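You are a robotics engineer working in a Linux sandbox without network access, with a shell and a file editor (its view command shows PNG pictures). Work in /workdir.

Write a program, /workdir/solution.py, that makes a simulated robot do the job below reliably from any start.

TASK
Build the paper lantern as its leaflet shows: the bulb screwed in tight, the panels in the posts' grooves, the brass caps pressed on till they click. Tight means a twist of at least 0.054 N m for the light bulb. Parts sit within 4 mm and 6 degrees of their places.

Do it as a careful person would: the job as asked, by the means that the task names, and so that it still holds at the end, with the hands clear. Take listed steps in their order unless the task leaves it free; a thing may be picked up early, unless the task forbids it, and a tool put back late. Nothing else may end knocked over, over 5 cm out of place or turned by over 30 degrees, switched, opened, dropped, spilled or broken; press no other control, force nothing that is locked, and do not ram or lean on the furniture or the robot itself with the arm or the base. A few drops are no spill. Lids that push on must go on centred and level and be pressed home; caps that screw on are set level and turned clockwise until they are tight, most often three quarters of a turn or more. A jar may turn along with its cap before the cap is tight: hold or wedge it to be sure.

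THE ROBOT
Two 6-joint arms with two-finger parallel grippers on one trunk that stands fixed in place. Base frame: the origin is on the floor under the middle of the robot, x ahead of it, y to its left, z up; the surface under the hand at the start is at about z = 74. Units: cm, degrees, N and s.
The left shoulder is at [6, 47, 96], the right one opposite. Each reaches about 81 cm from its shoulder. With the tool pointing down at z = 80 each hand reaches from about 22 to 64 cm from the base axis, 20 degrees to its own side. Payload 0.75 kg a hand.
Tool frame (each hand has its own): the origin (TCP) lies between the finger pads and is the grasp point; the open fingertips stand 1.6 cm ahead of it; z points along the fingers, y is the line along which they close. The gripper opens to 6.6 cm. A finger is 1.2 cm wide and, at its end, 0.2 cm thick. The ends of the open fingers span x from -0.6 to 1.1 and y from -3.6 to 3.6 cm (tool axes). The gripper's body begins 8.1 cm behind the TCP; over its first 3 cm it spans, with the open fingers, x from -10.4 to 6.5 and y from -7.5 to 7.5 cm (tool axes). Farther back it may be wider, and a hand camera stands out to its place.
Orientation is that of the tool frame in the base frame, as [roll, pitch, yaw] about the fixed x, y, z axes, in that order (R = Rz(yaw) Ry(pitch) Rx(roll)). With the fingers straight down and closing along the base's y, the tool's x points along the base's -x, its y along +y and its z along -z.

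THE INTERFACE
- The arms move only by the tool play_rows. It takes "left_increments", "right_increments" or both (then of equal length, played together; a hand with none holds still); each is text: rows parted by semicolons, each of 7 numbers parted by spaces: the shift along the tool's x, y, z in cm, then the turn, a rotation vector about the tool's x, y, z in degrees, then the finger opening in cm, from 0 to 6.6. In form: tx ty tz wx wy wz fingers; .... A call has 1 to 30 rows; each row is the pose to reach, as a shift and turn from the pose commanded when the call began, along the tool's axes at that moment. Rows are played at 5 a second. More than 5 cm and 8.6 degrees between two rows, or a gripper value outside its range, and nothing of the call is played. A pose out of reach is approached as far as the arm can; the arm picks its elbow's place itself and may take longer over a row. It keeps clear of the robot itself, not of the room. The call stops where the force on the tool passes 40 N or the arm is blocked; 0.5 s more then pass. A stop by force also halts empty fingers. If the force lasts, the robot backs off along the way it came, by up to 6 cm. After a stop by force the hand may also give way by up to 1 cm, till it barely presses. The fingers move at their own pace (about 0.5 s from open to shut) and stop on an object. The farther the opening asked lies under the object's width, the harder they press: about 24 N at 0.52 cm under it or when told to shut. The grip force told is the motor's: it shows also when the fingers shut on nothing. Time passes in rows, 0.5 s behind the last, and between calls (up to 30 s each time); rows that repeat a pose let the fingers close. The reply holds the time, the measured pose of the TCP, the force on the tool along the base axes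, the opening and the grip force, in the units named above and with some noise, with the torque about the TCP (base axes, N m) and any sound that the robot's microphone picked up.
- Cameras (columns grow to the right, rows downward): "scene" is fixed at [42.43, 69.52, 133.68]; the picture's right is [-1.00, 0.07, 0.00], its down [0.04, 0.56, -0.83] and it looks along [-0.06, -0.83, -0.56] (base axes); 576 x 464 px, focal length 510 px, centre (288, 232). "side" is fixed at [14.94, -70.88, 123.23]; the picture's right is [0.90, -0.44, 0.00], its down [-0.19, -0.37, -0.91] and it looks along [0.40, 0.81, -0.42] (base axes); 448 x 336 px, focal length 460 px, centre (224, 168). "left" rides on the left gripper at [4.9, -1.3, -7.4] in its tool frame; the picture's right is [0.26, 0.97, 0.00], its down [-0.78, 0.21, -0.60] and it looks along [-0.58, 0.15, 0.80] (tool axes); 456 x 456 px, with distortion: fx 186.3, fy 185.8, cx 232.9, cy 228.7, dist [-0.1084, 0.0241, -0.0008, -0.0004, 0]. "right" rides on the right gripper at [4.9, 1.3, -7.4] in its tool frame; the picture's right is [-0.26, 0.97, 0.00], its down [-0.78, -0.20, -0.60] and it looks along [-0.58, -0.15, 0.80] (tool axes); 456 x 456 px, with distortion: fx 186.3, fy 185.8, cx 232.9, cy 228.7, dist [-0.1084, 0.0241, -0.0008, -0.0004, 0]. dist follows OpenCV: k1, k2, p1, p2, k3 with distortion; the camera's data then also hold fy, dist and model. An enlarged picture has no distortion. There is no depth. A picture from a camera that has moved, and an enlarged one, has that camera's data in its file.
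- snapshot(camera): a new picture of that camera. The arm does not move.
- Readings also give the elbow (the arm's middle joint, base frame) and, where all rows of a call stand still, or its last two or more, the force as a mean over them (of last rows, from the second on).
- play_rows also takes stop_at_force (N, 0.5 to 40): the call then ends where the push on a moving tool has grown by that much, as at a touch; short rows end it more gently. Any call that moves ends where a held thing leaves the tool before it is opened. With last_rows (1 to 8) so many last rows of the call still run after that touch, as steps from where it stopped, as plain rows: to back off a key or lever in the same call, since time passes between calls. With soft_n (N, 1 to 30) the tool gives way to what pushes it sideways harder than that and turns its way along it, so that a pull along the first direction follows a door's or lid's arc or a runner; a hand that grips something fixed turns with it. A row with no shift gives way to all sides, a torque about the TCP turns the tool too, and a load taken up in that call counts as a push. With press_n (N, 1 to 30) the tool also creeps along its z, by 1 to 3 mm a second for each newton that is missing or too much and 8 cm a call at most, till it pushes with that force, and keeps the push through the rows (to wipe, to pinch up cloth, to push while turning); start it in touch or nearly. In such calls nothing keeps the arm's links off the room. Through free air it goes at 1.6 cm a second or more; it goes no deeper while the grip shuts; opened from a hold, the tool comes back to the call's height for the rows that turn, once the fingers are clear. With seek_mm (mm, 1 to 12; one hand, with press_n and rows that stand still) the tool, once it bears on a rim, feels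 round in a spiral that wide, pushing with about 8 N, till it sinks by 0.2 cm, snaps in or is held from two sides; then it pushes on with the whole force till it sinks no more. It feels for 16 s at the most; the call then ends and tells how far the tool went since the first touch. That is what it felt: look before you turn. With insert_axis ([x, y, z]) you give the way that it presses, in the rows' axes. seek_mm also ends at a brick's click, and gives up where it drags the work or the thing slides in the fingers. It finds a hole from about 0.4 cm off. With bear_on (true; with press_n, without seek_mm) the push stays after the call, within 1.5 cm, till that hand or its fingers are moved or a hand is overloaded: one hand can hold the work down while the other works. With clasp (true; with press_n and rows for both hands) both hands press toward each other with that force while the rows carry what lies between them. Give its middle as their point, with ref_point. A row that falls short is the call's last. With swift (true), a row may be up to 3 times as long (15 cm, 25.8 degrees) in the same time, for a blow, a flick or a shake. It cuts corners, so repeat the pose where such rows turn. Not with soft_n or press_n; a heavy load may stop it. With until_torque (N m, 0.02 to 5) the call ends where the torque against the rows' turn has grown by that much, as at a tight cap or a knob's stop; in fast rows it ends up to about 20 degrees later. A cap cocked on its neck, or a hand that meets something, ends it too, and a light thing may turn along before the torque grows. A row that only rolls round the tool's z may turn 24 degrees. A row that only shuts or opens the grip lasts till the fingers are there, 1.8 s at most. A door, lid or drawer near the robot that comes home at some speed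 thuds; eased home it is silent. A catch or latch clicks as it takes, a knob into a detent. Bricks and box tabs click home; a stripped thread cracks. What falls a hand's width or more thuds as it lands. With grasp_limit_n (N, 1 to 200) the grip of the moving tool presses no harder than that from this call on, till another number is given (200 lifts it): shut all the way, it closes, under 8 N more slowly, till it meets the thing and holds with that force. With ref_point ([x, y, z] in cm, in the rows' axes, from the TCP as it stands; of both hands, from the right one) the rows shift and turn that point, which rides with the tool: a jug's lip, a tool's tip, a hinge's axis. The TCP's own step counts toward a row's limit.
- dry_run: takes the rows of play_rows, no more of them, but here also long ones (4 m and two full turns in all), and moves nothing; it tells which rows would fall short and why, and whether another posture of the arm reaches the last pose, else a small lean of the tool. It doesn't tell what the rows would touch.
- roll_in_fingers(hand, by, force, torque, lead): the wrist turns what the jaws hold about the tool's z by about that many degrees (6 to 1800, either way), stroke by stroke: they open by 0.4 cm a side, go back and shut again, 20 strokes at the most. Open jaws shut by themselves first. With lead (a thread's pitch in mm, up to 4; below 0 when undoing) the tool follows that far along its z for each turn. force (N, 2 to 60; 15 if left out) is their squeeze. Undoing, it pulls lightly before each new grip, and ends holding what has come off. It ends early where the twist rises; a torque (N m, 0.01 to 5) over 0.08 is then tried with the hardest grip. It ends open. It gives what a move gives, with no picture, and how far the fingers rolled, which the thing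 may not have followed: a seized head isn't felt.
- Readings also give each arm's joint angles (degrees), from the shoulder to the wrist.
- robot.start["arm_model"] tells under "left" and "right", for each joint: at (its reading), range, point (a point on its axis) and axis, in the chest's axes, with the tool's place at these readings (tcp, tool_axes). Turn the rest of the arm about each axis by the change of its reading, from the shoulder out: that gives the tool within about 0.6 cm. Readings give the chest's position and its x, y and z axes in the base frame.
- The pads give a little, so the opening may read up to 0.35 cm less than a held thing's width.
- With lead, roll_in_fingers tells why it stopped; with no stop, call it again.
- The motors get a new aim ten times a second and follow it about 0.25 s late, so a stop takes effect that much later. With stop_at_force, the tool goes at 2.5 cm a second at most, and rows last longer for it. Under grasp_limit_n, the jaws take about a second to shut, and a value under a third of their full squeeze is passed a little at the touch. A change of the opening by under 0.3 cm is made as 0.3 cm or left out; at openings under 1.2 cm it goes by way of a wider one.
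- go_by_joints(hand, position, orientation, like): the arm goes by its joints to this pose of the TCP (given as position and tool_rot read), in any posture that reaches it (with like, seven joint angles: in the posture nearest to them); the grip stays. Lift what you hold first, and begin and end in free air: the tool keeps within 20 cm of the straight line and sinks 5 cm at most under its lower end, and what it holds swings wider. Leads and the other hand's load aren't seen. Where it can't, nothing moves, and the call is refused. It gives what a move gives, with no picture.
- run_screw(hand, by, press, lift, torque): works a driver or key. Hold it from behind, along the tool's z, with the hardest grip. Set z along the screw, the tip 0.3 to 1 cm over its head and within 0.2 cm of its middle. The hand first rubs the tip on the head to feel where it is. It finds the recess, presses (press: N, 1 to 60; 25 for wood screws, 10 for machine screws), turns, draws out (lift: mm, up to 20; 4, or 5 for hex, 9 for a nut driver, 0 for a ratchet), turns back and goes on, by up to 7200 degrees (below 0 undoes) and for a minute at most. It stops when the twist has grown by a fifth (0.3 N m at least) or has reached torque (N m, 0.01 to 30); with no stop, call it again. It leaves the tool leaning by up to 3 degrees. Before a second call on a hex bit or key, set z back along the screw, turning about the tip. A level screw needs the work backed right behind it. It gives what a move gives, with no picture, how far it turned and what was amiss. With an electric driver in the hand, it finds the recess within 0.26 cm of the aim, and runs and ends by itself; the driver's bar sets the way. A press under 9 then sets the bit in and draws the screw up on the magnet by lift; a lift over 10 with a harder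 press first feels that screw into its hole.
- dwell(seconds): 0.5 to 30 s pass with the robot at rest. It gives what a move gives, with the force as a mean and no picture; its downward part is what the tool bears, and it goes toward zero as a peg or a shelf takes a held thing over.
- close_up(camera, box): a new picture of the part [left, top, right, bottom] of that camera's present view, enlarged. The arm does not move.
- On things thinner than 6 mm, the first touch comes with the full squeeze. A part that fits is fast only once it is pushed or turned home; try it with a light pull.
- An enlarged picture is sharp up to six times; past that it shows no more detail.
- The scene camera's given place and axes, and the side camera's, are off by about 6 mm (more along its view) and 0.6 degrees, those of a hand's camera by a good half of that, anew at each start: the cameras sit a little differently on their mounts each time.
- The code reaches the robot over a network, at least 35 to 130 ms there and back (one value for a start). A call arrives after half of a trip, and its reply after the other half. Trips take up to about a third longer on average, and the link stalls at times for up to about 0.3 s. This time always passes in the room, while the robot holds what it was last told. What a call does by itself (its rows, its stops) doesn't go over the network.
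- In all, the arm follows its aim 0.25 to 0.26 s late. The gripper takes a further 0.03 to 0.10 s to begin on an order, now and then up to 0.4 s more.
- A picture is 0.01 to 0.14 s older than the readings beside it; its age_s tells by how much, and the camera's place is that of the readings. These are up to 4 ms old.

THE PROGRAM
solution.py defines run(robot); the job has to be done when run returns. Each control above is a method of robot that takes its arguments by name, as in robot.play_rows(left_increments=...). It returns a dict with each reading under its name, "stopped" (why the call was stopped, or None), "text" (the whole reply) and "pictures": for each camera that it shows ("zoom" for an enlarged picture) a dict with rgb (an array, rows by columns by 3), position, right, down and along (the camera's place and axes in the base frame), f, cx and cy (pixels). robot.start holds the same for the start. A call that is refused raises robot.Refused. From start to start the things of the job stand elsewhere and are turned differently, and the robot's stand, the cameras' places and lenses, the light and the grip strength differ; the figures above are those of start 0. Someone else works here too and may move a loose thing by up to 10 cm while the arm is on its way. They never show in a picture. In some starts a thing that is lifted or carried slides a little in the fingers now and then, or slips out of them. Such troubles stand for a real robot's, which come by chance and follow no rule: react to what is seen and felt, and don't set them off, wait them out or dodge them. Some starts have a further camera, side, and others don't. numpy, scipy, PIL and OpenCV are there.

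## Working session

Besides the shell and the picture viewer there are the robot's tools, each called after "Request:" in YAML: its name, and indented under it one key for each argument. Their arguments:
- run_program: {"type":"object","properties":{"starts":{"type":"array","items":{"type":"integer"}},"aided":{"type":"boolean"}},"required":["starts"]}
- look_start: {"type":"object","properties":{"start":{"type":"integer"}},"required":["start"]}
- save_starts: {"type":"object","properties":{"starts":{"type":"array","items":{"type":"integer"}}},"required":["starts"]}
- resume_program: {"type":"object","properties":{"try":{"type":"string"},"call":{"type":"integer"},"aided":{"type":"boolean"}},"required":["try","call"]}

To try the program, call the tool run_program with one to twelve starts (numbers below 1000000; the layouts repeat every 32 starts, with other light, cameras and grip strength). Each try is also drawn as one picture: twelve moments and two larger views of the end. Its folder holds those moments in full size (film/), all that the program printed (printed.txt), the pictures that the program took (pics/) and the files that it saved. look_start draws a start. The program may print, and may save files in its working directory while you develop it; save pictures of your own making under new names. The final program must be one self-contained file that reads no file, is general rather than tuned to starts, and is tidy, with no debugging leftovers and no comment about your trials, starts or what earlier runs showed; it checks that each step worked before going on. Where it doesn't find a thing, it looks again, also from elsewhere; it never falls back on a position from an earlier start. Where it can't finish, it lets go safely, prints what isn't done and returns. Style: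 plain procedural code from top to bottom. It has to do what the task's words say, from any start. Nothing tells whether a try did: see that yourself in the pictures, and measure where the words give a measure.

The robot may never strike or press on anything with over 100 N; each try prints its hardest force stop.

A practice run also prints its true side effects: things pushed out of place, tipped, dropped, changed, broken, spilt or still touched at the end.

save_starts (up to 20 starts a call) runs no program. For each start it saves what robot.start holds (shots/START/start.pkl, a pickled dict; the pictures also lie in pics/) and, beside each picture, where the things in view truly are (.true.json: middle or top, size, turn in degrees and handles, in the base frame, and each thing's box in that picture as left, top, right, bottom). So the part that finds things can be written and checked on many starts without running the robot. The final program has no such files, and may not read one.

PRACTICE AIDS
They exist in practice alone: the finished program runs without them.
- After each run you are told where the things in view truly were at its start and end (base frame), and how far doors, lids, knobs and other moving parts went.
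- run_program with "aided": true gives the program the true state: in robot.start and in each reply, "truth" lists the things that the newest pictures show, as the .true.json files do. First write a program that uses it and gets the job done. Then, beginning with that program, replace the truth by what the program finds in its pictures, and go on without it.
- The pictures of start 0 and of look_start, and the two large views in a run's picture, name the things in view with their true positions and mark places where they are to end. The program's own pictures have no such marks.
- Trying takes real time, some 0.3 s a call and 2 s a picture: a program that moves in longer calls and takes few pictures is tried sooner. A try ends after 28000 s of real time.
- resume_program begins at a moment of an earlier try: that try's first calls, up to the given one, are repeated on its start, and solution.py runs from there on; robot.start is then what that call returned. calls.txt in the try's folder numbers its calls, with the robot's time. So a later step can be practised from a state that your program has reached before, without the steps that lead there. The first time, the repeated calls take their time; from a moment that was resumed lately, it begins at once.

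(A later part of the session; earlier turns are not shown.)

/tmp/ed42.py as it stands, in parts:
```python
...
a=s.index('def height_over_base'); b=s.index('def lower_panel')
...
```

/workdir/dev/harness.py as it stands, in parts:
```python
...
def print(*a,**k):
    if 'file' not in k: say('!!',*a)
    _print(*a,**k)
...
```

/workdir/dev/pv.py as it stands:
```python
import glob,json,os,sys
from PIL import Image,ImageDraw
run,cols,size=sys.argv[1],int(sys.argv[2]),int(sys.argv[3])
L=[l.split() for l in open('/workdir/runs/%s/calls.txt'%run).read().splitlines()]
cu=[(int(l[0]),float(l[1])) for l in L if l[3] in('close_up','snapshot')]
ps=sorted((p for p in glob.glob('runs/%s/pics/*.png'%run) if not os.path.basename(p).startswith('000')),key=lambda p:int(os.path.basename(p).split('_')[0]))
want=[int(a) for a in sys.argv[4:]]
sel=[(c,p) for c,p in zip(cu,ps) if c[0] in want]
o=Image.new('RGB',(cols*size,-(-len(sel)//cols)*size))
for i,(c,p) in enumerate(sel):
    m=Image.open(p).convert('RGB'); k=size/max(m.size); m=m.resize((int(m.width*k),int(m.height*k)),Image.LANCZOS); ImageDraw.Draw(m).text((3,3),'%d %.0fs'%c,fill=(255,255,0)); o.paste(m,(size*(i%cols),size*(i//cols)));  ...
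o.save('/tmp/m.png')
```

Request:
run_program:
  starts: [179,180,181,182,183,184,185,186,187,188,189,190]

```text
start 179: the program ran to its end; ended at 1113 s after 586 calls; force stops 0; side effects: none; picture: runs/060_start179/film.png
truly, at the start (base frame, cm): lantern base middle [50.0, 0.8, 76.4], turned 180.0 degrees; lantern post middle [30.5, 18.3, 82.8], turned -90.0 degrees; lantern post middle [30.5, 13.1, 82.8], turned 90.0 degrees; lantern post middle [30.5, 7.9, 82.8], turned 0.0 degrees; lantern post middle [30.5, 2.7, 82.8], turned -90.0 degrees; paper panel middle [42.3, 15.0, 81.1], turned -90.0 degrees; paper panel middle [46.7, 15.0, 81.1], turned -90.0 degrees; paper panel middle [50.3, 15.0, 81.1], turned -90.0 degrees; paper panel middle [54.7, 15.0, 81.1], turned -90.0 degrees; lantern top frame middle [44.7, -16.9, 76.3], turned 164.0 degrees; light bulb middle [36.4, 6.2, 75.5], turned 137.0 degrees; brass post cap middle [35.6, 11.8, 74.8], turned 158.0 degrees; brass post cap middle [40.5, -28.4, 74.8], turned 133.0 degrees; brass post cap middle [61.4, -8.6, 74.8], turned -128.0 degrees; brass post cap middle [38.5, -5.2, 74.8], turned 52.0 degrees; white valve middle [37.2, -34.3, 78.2], turned -90.0 degrees
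truly, at the end (base frame, cm): lantern base middle [29.7, -9.6, 76.4], turned 178.0 degrees; lantern post middle [24.2, -14.8, 83.6], turned -2.0 degrees; lantern post middle [35.0, -15.2, 83.6], turned 88.0 degrees; lantern post middle [35.3, -4.4, 83.6], turned 178.0 degrees; lantern post middle [24.5, -4.0, 83.6], turned -92.0 degrees; paper panel middle [29.6, -15.0, 83.5], turned 178.0 degrees; paper panel middle [24.3, -9.4, 83.5], turned -92.0 degrees; paper panel middle [35.1, -9.8, 83.5], turned -92.0 degrees; paper panel middle [29.9, -4.2, 83.5], turned -2.0 degrees; lantern top frame middle [29.7, -9.5, 92.6], turned 88.0 degrees; light bulb middle [29.7, -9.6, 80.7], turned -78.0 degrees; brass post cap middle [35.2, -4.4, 92.7], turned 59.0 degrees; brass post cap middle [35.0, -15.2, 92.7], turned -59.0 degrees; brass post cap middle [24.5, -4.0, 92.7], turned 141.0 degrees; brass post cap middle [24.2, -14.8, 92.7], turned 146.0 degrees; yellow valve middle [31.6, -34.3, 78.2], turned -90.0 degrees
Trouble: frame is not where it was.
The lantern is built.

start 180: the program ran to its end; ended at 1341 s after 663 calls; force stops 0; side effects: none; picture: runs/060_start180/film.png
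truly, at the start (base frame, cm): lantern base middle [50.5, 2.0, 76.4], turned -90.0 degrees; lantern post middle [35.5, 23.3, 82.8], turned -90.0 degrees; lantern post middle [35.5, 18.1, 82.8], turned 90.0 degrees; lantern post middle [35.5, 12.9, 82.8], turned 0.0 degrees; lantern post middle [35.5, 7.7, 82.8], turned -90.0 degrees; paper panel middle [47.3, 20.0, 81.1], turned -90.0 degrees; paper panel middle [51.7, 20.0, 81.1], turned -90.0 degrees; paper panel middle [55.3, 20.0, 81.1], turned -90.0 degrees; paper panel middle [59.7, 20.0, 81.1], turned -90.0 degrees; lantern top frame middle [50.0, -16.2, 76.3], turned 43.0 degrees; light bulb middle [38.3, -2.0, 75.5], turned -109.0 degrees; brass post cap middle [60.5, 7.4, 74.8], turned 130.0 degrees; brass post cap middle [31.0, -11.1, 74.8], turned 134.0 degrees; brass post cap middle [30.4, 3.8, 74.8], turned -14.0 degrees; brass post cap middle [32.0, -2.3, 74.8], turned -15.0 degrees; yellow valve middle [36.6, -29.2, 78.2], turned -90.0 degrees
truly, at the end (base frame, cm): lantern base middle [36.2, -6.0, 76.4], turned -104.0 degrees; lantern post middle [29.7, -9.9, 83.6], turned -14.0 degrees; lantern post middle [32.3, 0.6, 83.6], turned -104.0 degrees; lantern post middle [42.7, -2.1, 83.6], turned 166.0 degrees; lantern post middle [40.1, -12.6, 83.6], turned 76.0 degrees; paper panel middle [31.0, -4.6, 83.5], turned 76.0 degrees; paper panel middle [41.5, -7.3, 83.5], turned -104.0 degrees; paper panel middle [34.8, -11.2, 83.5], turned -14.0 degrees; paper panel middle [37.5, -0.8, 83.5], turned -14.0 degrees; lantern top frame middle [36.3, -6.0, 92.6], turned 76.0 degrees; light bulb middle [36.2, -6.0, 80.7], turned -28.0 degrees; brass post cap middle [32.3, 0.6, 92.7], turned 47.0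 degrees; brass post cap middle [40.1, -12.6, 92.7], turned -74.0 degrees; brass post cap middle [29.7, -9.9, 92.7], turned -134.0 degrees; brass post cap middle [42.7, -2.1, 92.7], turned -51.0 degrees
Trouble: cap 2 is not where it was.
The lantern is built.

start 181: the program ran to its end; ended at 1221 s after 661 calls; force stops 0; side effects: none; picture: runs/060_start181/film.png
truly, at the start (base frame, cm): lantern base middle [51.9, -2.2, 76.4], turned 116.0 degrees; lantern post middle [30.5, 18.3, 82.8], turned -90.0 degrees; lantern post middle [30.5, 13.1, 82.8], turned 90.0 degrees; lantern post middle [30.5, 7.9, 82.8], turned 0.0 degrees; lantern post middle [30.5, 2.7, 82.8], turned -90.0 degrees; paper panel middle [42.3, 15.0, 81.1], turned -90.0 degrees; paper panel middle [46.7, 15.0, 81.1], turned -90.0 degrees; paper panel middle [50.3, 15.0, 81.1], turned -90.0 degrees; paper panel middle [54.7, 15.0, 81.1], turned -90.0 degrees; lantern top frame middle [49.7, -21.9, 76.3], turned -83.0 degrees; light bulb middle [36.9, -24.6, 75.5], turned -112.0 degrees; brass post cap middle [31.6, -15.3, 74.8], turned 92.0 degrees; brass post cap middle [36.5, -5.0, 74.8], turned 109.0 degrees; brass post cap middle [24.9, 15.8, 74.8], turned -120.0 degrees; brass post cap middle [29.6, -5.0, 74.8], turned -103.0 degrees; white valve middle [37.2, -34.2, 78.2], turned -90.0 degrees
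truly, at the end (base frame, cm): lantern base middle [40.4, 1.7, 76.4], turned 88.0 degrees; lantern post middle [34.8, -3.5, 83.6], turned -2.0 degrees; lantern post middle [46.0, 6.9, 83.6], turned 178.0 degrees; lantern post middle [45.6, -3.9, 83.6], turned 88.0 degrees; lantern post middle [35.2, 7.3, 83.6], turned -92.0 degrees; paper panel middle [35.0, 1.9, 83.5], turned -92.0 degrees; paper panel middle [45.9, 1.5, 83.5], turned -92.0 degrees; paper panel middle [40.7, 7.1, 83.5], turned 178.0 degrees; paper panel middle [40.2, -3.7, 83.5], turned -2.0 degrees; lantern top frame middle [40.4, 1.7, 92.6], turned 88.0 degrees; light bulb middle [40.4, 1.7, 80.7], turned -55.0 degrees; brass post cap middle [34.8, -3.5, 92.7], turned -159.0 degrees; brass post cap middle [35.2, 7.3, 92.7], turned -166.0 degrees; brass post cap middle [46.0, 6.9, 92.7], turned -78.0 degrees; brass post cap middle [45.6, -3.9, 92.7], turned -89.0 degrees; yellow valve middle [31.6, -34.2, 78.2], turned -90.0 degrees
The lantern is built.

start 182: the program ran to its end; ended at 1065 s after 577 calls; force stops 0; side effects: none; picture: runs/060_start182/film.png
truly, at the start (base frame, cm): lantern base middle [44.2, -3.9, 76.4], turned -94.0 degrees; lantern post middle [30.5, 18.3, 82.8], turned -90.0 degrees; lantern post middle [30.5, 13.1, 82.8], turned 90.0 degrees; lantern post middle [30.5, 7.9, 82.8], turned 0.0 degrees; lantern post middle [30.5, 2.7, 82.8], turned -90.0 degrees; paper panel middle [42.3, 15.0, 81.1], turned -90.0 degrees; paper panel middle [46.7, 15.0, 81.1], turned -90.0 degrees; paper panel middle [50.3, 15.0, 81.1], turned -90.0 degrees; paper panel middle [54.7, 15.0, 81.1], turned -90.0 degrees; lantern top frame middle [50.5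, -21.7, 76.3], turned -70.0 degrees; light bulb middle [28.4, -15.4, 75.5], turned 83.0 degrees; brass post cap middle [30.9, -7.7, 74.8], turned -102.0 degrees; brass post cap middle [33.1, -12.3, 74.8], turned -26.0 degrees; brass post cap middle [26.8, 23.3, 74.8], turned 159.0 degrees; brass post cap middle [38.3, -21.6, 74.8], turned 7.0 degrees; yellow valve middle [31.6, -34.3, 78.2], turned -90.0 degrees
truly, at the end (base frame, cm): lantern base middle [40.3, 1.8, 76.4], turned -91.0 degrees; lantern post middle [34.8, -3.5, 83.6], turned 0.0 degrees; lantern post middle [45.7, 7.2, 83.6], turned 179.0 degrees; lantern post middle [45.6, -3.6, 83.6], turned 89.0 degrees; lantern post middle [34.9, 7.3, 83.6], turned -91.0 degrees; paper panel middle [40.2, -3.6, 83.5], turned -1.0 degrees; paper panel middle [45.7, 1.7, 83.5], turned -91.0 degrees; paper panel middle [40.4, 7.2, 83.5], turned -1.0 degrees; paper panel middle [34.9, 1.9, 83.5], turned -90.0 degrees; lantern top frame middle [40.2, 1.8, 92.6], turned 89.0 degrees; light bulb middle [40.3, 1.8, 80.7], turned 110.0 degrees; brass post cap middle [45.6, -3.6, 92.7], turned -73.0 degrees; brass post cap middle [45.7, 7.2, 92.7], turned -91.0 degrees; brass post cap middle [34.9, 7.3, 92.7], turned -178.0 degrees; brass post cap middle [34.8, -3.5, 92.7], turned -88.0 degrees; yellow valve middle [31.6, -34.3, 78.2], turned -90.0 degrees
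The lantern is built.

start 183: the program ran to its end; ended at 1053 s after 545 calls; force stops 0; side effects: none; picture: runs/060_start183/film.png
truly, at the start (base frame, cm): lantern base middle [55.6, 21.7, 76.4], turned 13.0 degrees; lantern post middle [35.5, 43.3, 82.8], turned -90.0 degrees; lantern post middle [35.5, 38.1, 82.8], turned 90.0 degrees; lantern post middle [35.5, 32.9, 82.8], turned 0.0 degrees; lantern post middle [35.5, 27.7, 82.8], turned -90.0 degrees; paper panel middle [47.3, 40.0, 81.1], turned -90.0 degrees; paper panel middle [51.7, 40.0, 81.1], turned -90.0 degrees; paper panel middle [55.3, 40.0, 81.1], turned -90.0 degrees; paper panel middle [59.7, 40.0, 81.1], turned -90.0 degrees; lantern top frame middle [53.7, 2.3, 76.3], turned -89.0 degrees; light bulb middle [37.1, 22.2, 75.5], turned 14.0 degrees; brass post cap middle [39.5, 5.9, 74.8], turned -29.0 degrees; brass post cap middle [30.7, -4.0, 74.8], turned -167.0 degrees; brass post cap middle [43.5, 15.4, 74.8], turned 148.0 degrees; brass post cap middle [33.0, 7.4, 74.8], turned 117.0 degrees; yellow valve middle [36.6, -9.2, 78.2], turned -90.0 degrees
truly, at the end (base frame, cm): lantern base middle [52.7, 25.1, 76.4], turned 12.0 degrees; lantern post middle [46.2, 29.2, 83.6], turned -78.0 degrees; lantern post middle [48.6, 18.7, 83.6], turned 12.0 degrees; lantern post middle [56.8, 31.5, 83.6], turned -168.0 degrees; lantern post middle [59.1, 21.0, 83.6], turned 102.0 degrees; paper panel middle [58.0, 26.3, 83.5], turned -78.0 degrees; paper panel middle [47.4, 24.0, 83.5], turned 103.0 degrees; paper panel middle [51.5, 30.4, 83.5], turned 12.0 degrees; paper panel middle [53.9, 19.9, 83.5], turned 12.0 degrees; lantern top frame middle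 [52.7, 25.1, 92.6], turned 12.0 degrees; light bulb middle [52.7, 25.1, 80.7], turned -158.0 degrees; brass post cap middle [48.6, 18.8, 92.7], turned 163.0 degrees; brass post cap middle [46.2, 29.2, 92.7], turned 133.0 degrees; brass post cap middle [56.8, 31.5, 92.7], turned 104.0 degrees; brass post cap middle [59.1, 21.0, 92.7], turned -165.0 degrees
The lantern is built.

start 184: the program ran to its end; ended at 1152 s after 620 calls; force stops 0; side effects: none; picture: runs/060_start184/film.png
truly, at the start (base frame, cm): lantern base middle [43.0, 3.6, 76.4], turned -81.0 degrees; lantern post middle [30.5, 23.3, 82.8], turned -90.0 degrees; lantern post middle [30.5, 18.1, 82.8], turned 90.0 degrees; lantern post middle [30.5, 12.9, 82.8], turned 0.0 degrees; lantern post middle [30.5, 7.7, 82.8], turned -90.0 degrees; paper panel middle [42.3, 20.0, 81.1], turned -90.0 degrees; paper panel middle [46.7, 20.0, 81.1], turned -90.0 degrees; paper panel middle [50.3, 20.0, 81.1], turned -90.0 degrees; paper panel middle [54.7, 20.0, 81.1], turned -90.0 degrees; lantern top frame middle [52.9, -15.9, 76.3], turned 108.0 degrees; light bulb middle [30.2, -23.1, 75.5], turned 178.0 degrees; brass post cap middle [38.7, -9.1, 74.8], turned 108.0 degrees; brass post cap middle [25.8, -14.5, 74.8], turned 23.0 degrees; brass post cap middle [37.3, 16.5, 74.8], turned -137.0 degrees; brass post cap middle [56.6, -3.5, 74.8], turned 108.0 degrees; yellow valve middle [31.6, -29.3, 78.2], turned -90.0 degrees
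truly, at the end (base frame, cm): lantern base middle [40.1, 5.6, 76.4], turned -91.0 degrees; lantern post middle [45.6, 10.9, 83.6], turned 179.0 degrees; lantern post middle [34.9, 11.1, 83.6], turned -91.0 degrees; lantern post middle [45.4, 0.0, 83.6], turned 89.0 degrees; lantern post middle [34.6, 0.3, 83.6], turned -1.0 degrees; paper panel middle [45.6, 5.4, 83.5], turned -91.0 degrees; paper panel middle [34.8, 5.6, 83.5], turned -91.0 degrees; paper panel middle [40.0, 0.1, 83.5], turned -1.0 degrees; paper panel middle [40.2, 11.0, 83.5], turned 179.0 degrees; lantern top frame middle [40.2, 5.5, 92.6], turned -91.0 degrees; light bulb middle [40.1, 5.6, 80.7], turned -80.0 degrees; brass post cap middle [34.6, 0.3, 92.7], turned -73.0 degrees; brass post cap middle [34.9, 11.1, 92.7], turned -166.0 degrees; brass post cap middle [45.6, 10.9, 92.7], turned 78.0 degrees; brass post cap middle [45.4, 0.0, 92.7], turned -119.0 degrees; tube shield middle [31.6, -34.8, 78.3], turned 90.0 degrees
Trouble: frame is not where it was.
The lantern is built.

start 185: the program ran to its end; ended at 1280 s after 676 calls; force stops 0; side effects: none; picture: runs/060_start185/film.png
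truly, at the start (base frame, cm): lantern base middle [48.6, 3.1, 76.4], turned 8.0 degrees; lantern post middle [35.5, 23.3, 82.8], turned -90.0 degrees; lantern post middle [35.5, 18.1, 82.8], turned 90.0 degrees; lantern post middle [35.5, 12.9, 82.8], turned 0.0 degrees; lantern post middle [35.5, 7.7, 82.8], turned -90.0 degrees; paper panel middle [47.3, 20.0, 81.1], turned -90.0 degrees; paper panel middle [51.7, 20.0, 81.1], turned -90.0 degrees; paper panel middle [55.3, 20.0, 81.1], turned -90.0 degrees; paper panel middle [59.7, 20.0, 81.1], turned -90.0 degrees; lantern top frame middle [56.2, -16.6, 76.3], turned -109.0 degrees; light bulb middle [31.0, -26.1, 75.5], turned -68.0 degrees; brass post cap middle [44.3, -14.6, 74.8], turned 7.0 degrees; brass post cap middle [35.7, -0.4, 74.8], turned 101.0 degrees; brass post cap middle [35.2, 31.3, 74.8], turned 29.0 degrees; brass post cap middle [60.3, 1.9, 74.8], turned 116.0 degrees; yellow valve middle [36.6, -29.3, 78.2], turned -90.0 degrees
truly, at the end (base frame, cm): lantern base middle [35.9, -6.2, 76.4], turned -16.0 degrees; lantern post middle [29.2, -9.8, 83.6], turned -17.0 degrees; lantern post middle [32.3, 0.6, 83.6], turned -107.0 degrees; lantern post middle [42.6, -2.5, 83.6], turned 164.0 degrees; lantern post middle [39.6, -12.9, 83.6], turned 74.0 degrees; paper panel middle [30.7, -4.7, 83.5], turned 74.0 degrees; paper panel middle [34.4, -11.4, 83.5], turned -16.0 degrees; paper panel middle [41.2, -7.7, 83.5], turned -106.0 degrees; paper panel middle [37.5, -1.0, 83.5], turned -17.0 degrees; lantern top frame middle [36.0, -6.1, 92.6], turned 163.0 degrees; light bulb middle [35.9, -6.2, 80.7], turned -50.0 degrees; brass post cap middle [39.6, -12.9, 92.7], turned 178.0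 degrees; brass post cap middle [29.2, -9.8, 92.7], turned -169.0 degrees; brass post cap middle [42.6, -2.6, 92.7], turned 87.0 degrees; brass post cap middle [32.3, 0.6, 92.7], turned 78.0 degrees
Trouble: frame is not where it was.
The lantern is built.

start 186: the program ran to its end; ended at 1234 s after 610 calls; force stops 0; side effects: none; picture: runs/060_start186/film.png
truly, at the start (base frame, cm): lantern base middle [50.2, 2.0, 76.4], turned 8.0 degrees; lantern post middle [30.5, 23.3, 82.8], turned -90.0 degrees; lantern post middle [30.5, 18.1, 82.8], turned 90.0 degrees; lantern post middle [30.5, 12.9, 82.8], turned 0.0 degrees; lantern post middle [30.5, 7.7, 82.8], turned -90.0 degrees; paper panel middle [42.3, 20.0, 81.1], turned -90.0 degrees; paper panel middle [46.7, 20.0, 81.1], turned -90.0 degrees; paper panel middle [50.3, 20.0, 81.1], turned -90.0 degrees; paper panel middle [54.7, 20.0, 81.1], turned -90.0 degrees; lantern top frame middle [48.4, -17.3, 76.3], turned -93.0 degrees; light bulb middle [35.5, -2.7, 75.5], turned 71.0 degrees; brass post cap middle [38.0, -11.7, 74.8], turned 9.0 degrees; brass post cap middle [36.6, 10.0, 74.8], turned -119.0 degrees; brass post cap middle [63.5, 10.8, 74.8], turned 92.0 degrees; brass post cap middle [37.2, -22.2, 74.8], turned -53.0 degrees; carousel platter middle [44.5, 41.5, 76.3], turned -90.0 degrees
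truly, at the end (base frame, cm): lantern base middle [40.2, -1.3, 76.4], turned -1.0 degrees; lantern post middle [34.7, -6.7, 83.6], turned 0.0 degrees; lantern post middle [45.6, 4.0, 83.6], turned 179.0 degrees; lantern post middle [45.5, -6.8, 83.6], turned 89.0 degrees; lantern post middle [34.8, 4.1, 83.6], turned -91.0 degrees; paper panel middle [40.1, -6.8, 83.5], turned 0.0 degrees; paper panel middle [40.3, 4.1, 83.5], turned -1.0 degrees; paper panel middle [45.6, -1.4, 83.5], turned -90.0 degrees; paper panel middle [34.8, -1.2, 83.5], turned -91.0 degrees; lantern top frame middle [40.2, -1.3, 92.6], turned -91.0 degrees; light bulb middle [40.2, -1.3, 80.7], turned -72.0 degrees; brass post cap middle [45.5, -6.8, 92.7], turned -89.0 degrees; brass post cap middle [34.8, 4.1, 92.7], turned 135.0 degrees; brass post cap middle [45.6, 4.0, 92.7], turned 43.0 degrees; brass post cap middle [34.7, -6.7, 92.7], turned -69.0 degrees; tube shield middle [31.6, -34.7, 78.3], turned 90.0 degrees
Trouble: cap 4 is held so that it cannot be put anywhere.
The lantern is built.

start 187: the program ran to its end; ended at 1311 s after 745 calls; force stops 0; side effects: none; picture: runs/060_start187/film.png
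truly, at the start (base frame, cm): lantern base middle [49.7, 2.8, 76.4], turned 33.0 degrees; lantern post middle [30.5, 23.3, 82.8], turned -90.0 degrees; lantern post middle [30.5, 18.1, 82.8], turned 90.0 degrees; lantern post middle [30.5, 12.9, 82.8], turned 0.0 degrees; lantern post middle [30.5, 7.7, 82.8], turned -90.0 degrees; paper panel middle [42.3, 20.0, 81.1], turned -90.0 degrees; paper panel middle [46.7, 20.0, 81.1], turned -90.0 degrees; paper panel middle [50.3, 20.0, 81.1], turned -90.0 degrees; paper panel middle [54.7, 20.0, 81.1], turned -90.0 degrees; lantern top frame middle [49.2, -16.7, 76.3], turned 74.0 degrees; light bulb middle [35.2, -0.6, 75.5], turned -73.0 degrees; brass post cap middle [26.7, -8.5, 74.8], turned 174.0 degrees; brass post cap middle [35.7, 11.7, 74.8], turned -160.0 degrees; brass post cap middle [36.5, 23.5, 74.8], turned -16.0 degrees; brass post cap middle [37.6, -11.5, 74.8], turned -51.0 degrees; carousel platter middle [44.5, 41.5, 76.3], turned -90.0 degrees
truly, at the end (base frame, cm): lantern base middle [46.4, 6.1, 76.4], turned -1.0 degrees; lantern post middle [51.8, 11.4, 83.6], turned 179.0 degrees; lantern post middle [51.7, 0.6, 83.6], turned 89.0 degrees; lantern post middle [40.9, 0.8, 83.6], turned -1.0 degrees; lantern post middle [42.3, 14.8, 76.5], turned -89.0 degrees; paper panel middle [46.3, 0.7, 83.5], turned -1.0 degrees; paper panel middle [46.4, 11.5, 83.5], turned -1.0 degrees; paper panel middle [41.0, 6.1, 83.5], turned 89.0 degrees; paper panel middle [51.8, 6.0, 83.5], turned -91.0 degrees; lantern top frame middle [46.2, 6.1, 92.6], turned -91.0 degrees; light bulb middle [46.4, 6.1, 80.7], turned -105.0 degrees; brass post cap middle [40.8, 0.8, 92.7], turned -48.0 degrees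; brass post cap middle [40.5, 11.7, 92.6], turned 148.0 degrees; brass post cap middle [51.8, 11.5, 92.7], turned 82.0 degrees; brass post cap middle [51.6, 0.6, 92.7], turned -102.0 degrees; tube shield middle [31.6, -34.8, 78.3], turned 90.0 degrees
Trouble: panel 1 is not where it was.
Trouble: cap 4 is not seen on its pin.
The lantern is built.

start 188: the program ran to its end; ended at 1066 s after 568 calls; force stops 0; side effects: none; picture: runs/060_start188/film.png
truly, at the start (base frame, cm): lantern base middle [48.3, -1.4, 76.4], turned -2.0 degrees; lantern post middle [30.5, 18.3, 82.8], turned -90.0 degrees; lantern post middle [30.5, 13.1, 82.8], turned 90.0 degrees; lantern post middle [30.5, 7.9, 82.8], turned 0.0 degrees; lantern post middle [30.5, 2.7, 82.8], turned -90.0 degrees; paper panel middle [42.3, 15.0, 81.1], turned -90.0 degrees; paper panel middle [46.7, 15.0, 81.1], turned -90.0 degrees; paper panel middle [50.3, 15.0, 81.1], turned -90.0 degrees; paper panel middle [54.7, 15.0, 81.1], turned -90.0 degrees; lantern top frame middle [42.6, -20.7, 76.3], turned -177.0 degrees; light bulb middle [30.0, -16.2, 75.5], turned -24.0 degrees; brass post cap middle [59.6, -8.4, 74.8], turned -128.0 degrees; brass post cap middle [30.9, -6.9, 74.8], turned -98.0 degrees; brass post cap middle [37.3, 14.5, 74.8], turned 132.0 degrees; brass post cap middle [35.5, -9.6, 74.8], turned 35.0 degrees; white valve middle [37.2, -34.3, 78.2], turned -90.0 degrees
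truly, at the end (base frame, cm): lantern base middle [40.6, 1.5, 76.4], turned -1.0 degrees; lantern post middle [35.1, -3.8, 83.6], turned -2.0 degrees; lantern post middle [46.2, 6.8, 83.6], turned 178.0 degrees; lantern post middle [45.9, -4.0, 83.6], turned 89.0 degrees; lantern post middle [35.4, 7.1, 83.6], turned -92.0 degrees; paper panel middle [35.2, 1.7, 83.5], turned -92.0 degrees; paper panel middle [46.1, 1.3, 83.5], turned -91.0 degrees; paper panel middle [40.8, 6.9, 83.5], turned -2.0 degrees; paper panel middle [40.4, -3.9, 83.5], turned -1.0 degrees; lantern top frame middle [40.6, 1.6, 92.6], turned 88.0 degrees; light bulb middle [40.6, 1.5, 80.7], turned -76.0 degrees; brass post cap middle [46.2, 6.9, 92.7], turned -91.0 degrees; brass post cap middle [45.9, -4.0, 92.7], turned -104.0 degrees; brass post cap middle [35.4, 7.1, 92.7], turned 73.0 degrees; brass post cap middle [35.1, -3.8, 92.7], turned -45.0 degrees; yellow valve middle [31.6, -34.3, 78.2], turned -90.0 degrees
The lantern is built.

start 189: the program ran to its end; ended at 1328 s after 736 calls; force stops 0; side effects: none; picture: runs/060_start189/film.png
truly, at the start (base frame, cm): lantern base middle [53.6, 0.0, 76.4], turned -89.0 degrees; lantern post middle [35.5, 23.3, 82.8], turned -90.0 degrees; lantern post middle [35.5, 18.1, 82.8], turned 90.0 degrees; lantern post middle [35.5, 12.9, 82.8], turned 0.0 degrees; lantern post middle [35.5, 7.7, 82.8], turned -90.0 degrees; paper panel middle [47.3, 20.0, 81.1], turned -90.0 degrees; paper panel middle [51.7, 20.0, 81.1], turned -90.0 degrees; paper panel middle [55.3, 20.0, 81.1], turned -90.0 degrees; paper panel middle [59.7, 20.0, 81.1], turned -90.0 degrees; lantern top frame middle [50.8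, -16.1, 76.3], turned 95.0 degrees; light bulb middle [33.7, -23.0, 75.5], turned -156.0 degrees; brass post cap middle [37.1, 0.3, 74.8], turned 43.0 degrees; brass post cap middle [28.7, 14.5, 74.8], turned 146.0 degrees; brass post cap middle [37.4, -10.2, 74.8], turned 79.0 degrees; brass post cap middle [45.2, 10.7, 74.8], turned 129.0 degrees; yellow valve middle [36.6, -29.3, 78.2], turned -90.0 degrees
truly, at the end (base frame, cm): lantern base middle [46.9, 6.8, 76.4], turned -92.0 degrees; lantern post middle [52.5, 12.1, 83.6], turned 179.0 degrees; lantern post middle [52.2, 1.3, 83.6], turned 88.0 degrees; lantern post middle [41.7, 12.3, 83.6], turned -92.0 degrees; lantern post middle [41.4, 1.6, 83.6], turned -2.0 degrees; paper panel middle [47.0, 12.2, 83.5], turned 179.0 degrees; paper panel middle [52.4, 6.7, 83.5], turned -92.0 degrees; paper panel middle [41.5, 6.9, 83.5], turned -92.0 degrees; paper panel middle [46.8, 1.4, 83.5], turned -1.0 degrees; lantern top frame middle [46.9, 6.8, 92.6], turned 89.0 degrees; light bulb middle [46.9, 6.8, 80.7], turned -98.0 degrees; brass post cap middle [41.4, 1.6, 92.7], turned -137.0 degrees; brass post cap middle [52.5, 12.1, 92.7], turned 76.0 degrees; brass post cap middle [52.2, 1.3, 92.7], turned -95.0 degrees; brass post cap middle [41.7, 12.3, 92.7], turned -167.0 degrees; tube shield middle [36.6, -34.8, 78.3], turned 90.0 degrees
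Trouble: cap 3 is no longer in the hand.
The lantern is built.

start 190: the program ran to its end; ended at 1142 s after 614 calls; force stops 0; side effects: none; picture: runs/060_start190/film.png
truly, at the start (base frame, cm): lantern base middle [50.0, 2.1, 76.4], turned 8.0 degrees; lantern post middle [30.5, 23.3, 82.8], turned -90.0 degrees; lantern post middle [30.5, 18.1, 82.8], turned 90.0 degrees; lantern post middle [30.5, 12.9, 82.8], turned 0.0 degrees; lantern post middle [30.5, 7.7, 82.8], turned -90.0 degrees; paper panel middle [42.3, 20.0, 81.1], turned -90.0 degrees; paper panel middle [46.7, 20.0, 81.1], turned -90.0 degrees; paper panel middle [50.3, 20.0, 81.1], turned -90.0 degrees; paper panel middle [54.7, 20.0, 81.1], turned -90.0 degrees; lantern top frame middle [48.2, -15.4, 76.3], turned -10.0 degrees; light bulb middle [35.4, 0.2, 75.5], turned 40.0 degrees; brass post cap middle [36.6, -8.6, 74.8], turned 164.0 degrees; brass post cap middle [26.7, -2.1, 74.8], turned -17.0 degrees; brass post cap middle [36.5, 15.4, 74.8], turned 167.0 degrees; brass post cap middle [28.2, -10.8, 74.8], turned -178.0 degrees; yellow valve middle [31.6, -29.3, 78.2], turned -90.0 degrees
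truly, at the end (base frame, cm): lantern base middle [41.5, 3.7, 76.4], turned -1.0 degrees; lantern post middle [47.0, 9.0, 83.6], turned 179.0 degrees; lantern post middle [46.9, -1.8, 83.6], turned 89.0 degrees; lantern post middle [36.0, -1.6, 83.6], turned -1.0 degrees; lantern post middle [36.2, 9.2, 83.6], turned -91.0 degrees; paper panel middle [41.4, -1.7, 83.5], turned -1.0 degrees; paper panel middle [41.6, 9.1, 83.5], turned -1.0 degrees; paper panel middle [46.9, 3.6, 83.5], turned -91.0 degrees; paper panel middle [36.1, 3.8, 83.5], turned -91.0 degrees; lantern top frame middle [41.5, 3.7, 92.6], turned 90.0 degrees; light bulb middle [41.5, 3.7, 80.7], turned -66.0 degrees; brass post cap middle [36.1, 9.2, 92.7], turned -151.0 degrees; brass post cap middle [46.9, -1.8, 92.7], turned -75.0 degrees; brass post cap middle [47.0, 9.0, 92.7], turned 49.0 degrees; brass post cap middle [36.0, -1.6, 92.7], turned -137.0 degrees; tube shield middle [31.6, -34.8, 78.3], turned 90.0 degrees
The lantern is built.
```

```bash
cd /workdir && md5sum solution.py; ls runs/060_start187/film
```

```text
fe419b8b39f51047979adf4226ea5ca8  solution.py
00_0s.png
01_47s.png
02_91s.png
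03_128s.png
04_223s.png
05_313s.png
06_433s.png
07_604s.png
08_837s.png
09_990s.png
10_1158s.png
11_1311s.png
```

View /workdir/runs/060_start187/film.png

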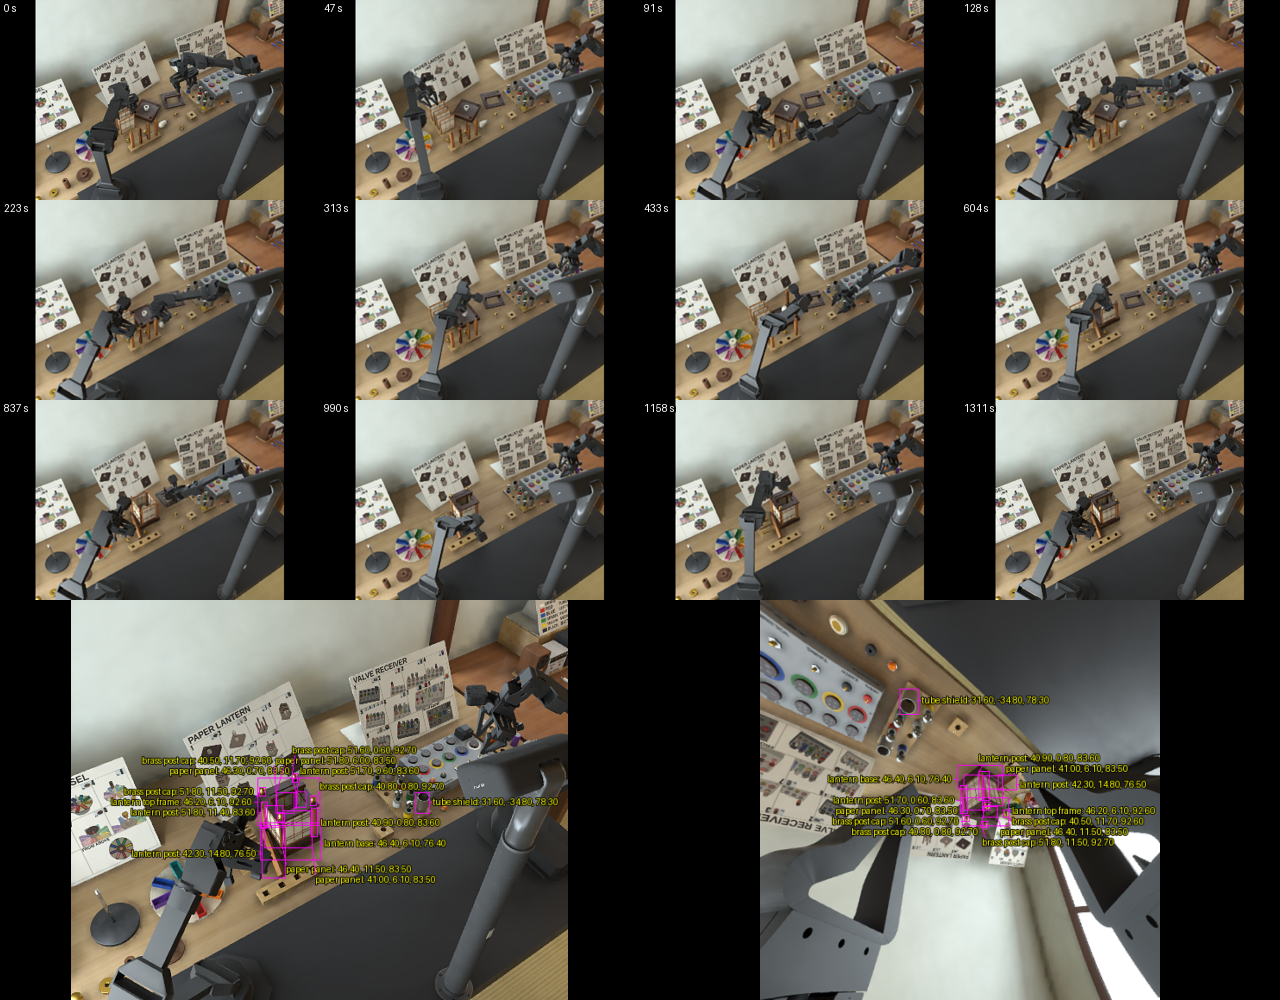

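```bash
cd /workdir && N=$(python3 - <<'E'
L=[l.split() for l in open('/workdir/runs/060_start187/calls.txt')]
cu=[l[0] for a,l in zip(L,L[1:]) if l[3]=='close_up' and a[3]!='close_up' and 610<float(l[1])<840]
print(' '.join(cu[-36:]))
E
); python3 dev/pv.py 060_start187 6 220 $N >/dev/null; echo $N; sed -n '/^def rocking_posts/,/^# ------/p' src/j_steps.py
```

```text
288 293 296 303 311 313 318 323 326 335 342 345 350 352 360 367 376 383 386 394 396 403
def rocking_posts(cell, corners):
    """The posts at these corners; they may have rocked since they were last seen."""
    posts = [cell["fitted"]["post", corner % 4] for corner in corners]
    for post in posts:
        loosen(cell, post, doubt((0.02, 0.02, 0), (0.8, 0.8, 1)))
    return posts


def height_over_base(cell, name):
    return apply(inverse(pose_of(cell, "base")) @ pose_of(cell, name), PANEL_FEET)[:, 2].min() - BASE_TOP


def in_grooves(cell, hand, side):
    """Whether both posts stand as close to the held panel as they can only with its edges in their grooves."""
    name, posts = cell["arms"][hand]["holds"], rocking_posts(cell, (side, side + 1))
    line_up(cell, hand, "base", PANEL_FEET, 0.06, posts)
    for post, up in itertools.product(posts, (0, GROOVE_TOP - height_over_base(cell, name))):
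        edges = apply(relation(cell, post, name)[0] @ shift(0, 0, up), PANEL_FEET)
        if np.abs(edges[:, :2]).max(1).min() > 0.74 + 0.025 * up:
            return False
    return True


def slide_panel(cell, hand, side, flip, end, ways, pace):
    """Moves the held panel through some places at a side. Gives how far it then trails across its plane."""
    places = [seat(cell, panel_place(side, flip, *way, end)) for way in ways]
    ease_in(cell, hand, *[(place, 0 * Z) for place in places], pace=pace)
    return min(abs((inverse(places[-1]) @ pose_of(cell, cell["arms"][hand]["holds"]))[1, 3]), 0.25)


def latch_panel(cell, hand, side, flip, end, sweep, afresh):
    """Brings one edge into its groove from the side, swings the other in and lets the second post fall onto it."""
    low, slot = GROOVE_TOP - 1.2, (cell, hand, side, flip, end)
    bring_over(cell, hand, seat(cell, panel_place(side, flip, -0.6, 0, OVER_PINS, SWING, end)), 0.7)
    line_up(cell, hand, "base", PANEL_FEET, 0.08, rocking_posts(cell, (side, side + 1)), afresh)
    hover(cell, hand, seat(cell, panel_place(side, flip, -0.6, 0, GROOVE_TOP + 0.8, SWING, end)))
    slide_panel(*slot, [(-0.6, 0, low, SWING)], 0.8)
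    trail = slide_panel(*slot, [(0.1, across, low, SWING) for across in sweep * TO_AND_FRO], 0.25) / 2
    slide_panel(*slot, [(0.6, 0, low, SWING), (0.6, 0, low, 0)], 0.5)
    for height in (low, low - 1):
        trail = slide_panel(*slot, [(0, across, height, 0) for across in (sweep + trail) * TO_AND_FRO], 0.25)
        if in_grooves(cell, hand, side):
            return True
        if pose_of(cell, cell["arms"][hand]["holds"])[2, 2] < np.cos(6 * DEG):
            break
    return False


def lower_panel(cell, hand, side, goal):
    """Slides the panel down its grooves. Tells whether it has got so far that it can be let go of."""
    name = cell["arms"][hand]["holds"]
    for height in (8, 4, 0):
        place = seat(cell, shift(0, 0, max(BASE_TOP + height - goal[2, 3], 0)) @ goal)
        ease_in(cell, hand, (place, -Z * (height == 0)), pace=1.0)
        if depth_at(cell, name, place) < (-0.7 if height else -0.33):
            ease_in(cell, hand, (shift(0, 0, -depth_at(cell, name, place)) @ place, 0 * Z))
            return in_grooves(cell, hand, side) and height_over_base(cell, name) < 5.5
    return True


def leading_ends(cell, hand, side, flip):
    """The ends that the held panel can lead with, the one that leaves the joints more room first."""
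    ends = np.array([1, -1])
    places = seat(cell, np.array([panel_place(side, flip, -0.6, 0, OVER_PINS, SWING, end) for end in ends]))
    bend = joint_room(posture(shoulder(cell, hand), tool_for(cell, hand, places)))
    return ends[np.argsort(-bend)[[0, int(bend.min() > 2 * DEG)]]]


def set_panel(cell, name, side):
    for attempt in range(6):
        hand, k = fetch(cell, name, seat(cell, GOALS["panel"][side]))
        flip = k % 2
        end, sweep = leading_ends(cell, hand, side, flip)[attempt // 2 % 2], 0.4 + 0.1 * (attempt % 2)
        latched = latch_panel(cell, hand, side, flip, end, sweep, attempt > 0)
        if latched and lower_panel(cell, hand, side, GOALS["panel"][side][k]):
            let_go(cell, hand, panel_place(side, flip), doubt((0.1, 0.05, 0.3), (0.7, 0.3, 0.3)), "base")
            return
        rise = OVER_PINS + 0.7 - height_over_base(cell, name)
        ease_in(cell, hand, (shift(0, 0, rise) @ pose_of(cell, name), 0 * Z), pace=1.0)
    raise RuntimeError(f"{name} does not go into its grooves")


# ---------------------------------------------------------------- the top frame
```

View /tmp/m.png

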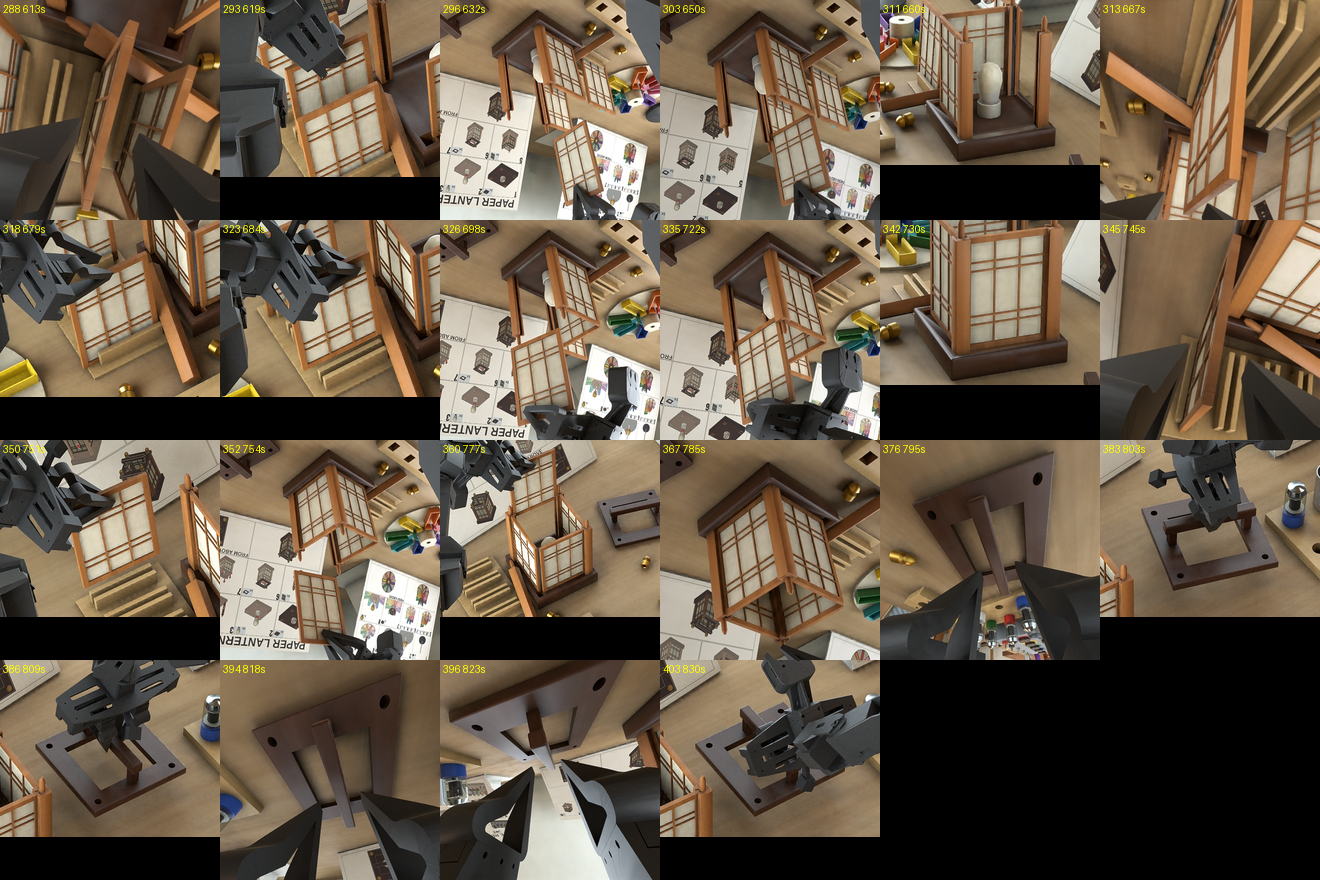

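```bash
cd /workdir && N=$(python3 - <<'E'
L=[l.split() for l in open('/workdir/runs/060_start187/calls.txt')]
cu=[l[0] for l in L if l[3]=='close_up' and 380<float(l[1])<613]
print(' '.join(cu[-36:]))
E
); python3 dev/pv.py 060_start187 6 230 $N >/dev/null; python3 - <<'E'
L=[l.split() for l in open('/workdir/runs/060_start187/calls.txt')]
print(' '.join(l[0]+':'+l[1]+l[3][0] for l in L[205:288]))
E
```

```text
206:434.1p 207:435.9p 208:438.5p 209:439.5p 210:440.5p 211:440.7c 212:441.0c 213:443.2p 214:444.8p 215:445.0c 216:449.3p 217:449.4c 218:450.6p 219:451.8p 220:453.2p 221:455.0p 222:455.1c 223:461.6p 224:463.2p 225:463.4c 226:464.6p 227:465.4p 228:467.2p 229:469.4p 230:471.0p 231:472.0p 232:472.1c 233:474.7p 234:476.3p 235:476.4c 236:486.7p 237:493.3p 238:498.7p 239:498.9c 240:500.2p 241:501.6p 242:503.4p 243:505.4p 244:505.6c 245:508.1p 246:510.7p 247:510.9c 248:512.0p 249:513.6p 250:518.0p 251:519.2p 252:520.2p 253:520.4c 254:522.1p 255:523.7p 256:523.8c 257:541.8p 258:548.4p 259:551.3p 260:552.1g 261:557.1p 262:558.4p 263:558.5c 264:559.8p 265:561.0p 266:562.4p 267:564.4p 268:564.5c 269:564.9c 270:572.1p 271:576.1p 272:576.3c 273:576.9c 274:578.5p 275:579.7p 276:585.9p 277:589.7p 278:595.7p 279:595.9c 280:596.5c 281:598.5p 282:600.1p 283:601.8p 284:603.6p 285:605.2p 286:605.4c 287:612.6p 288:612.7c
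```

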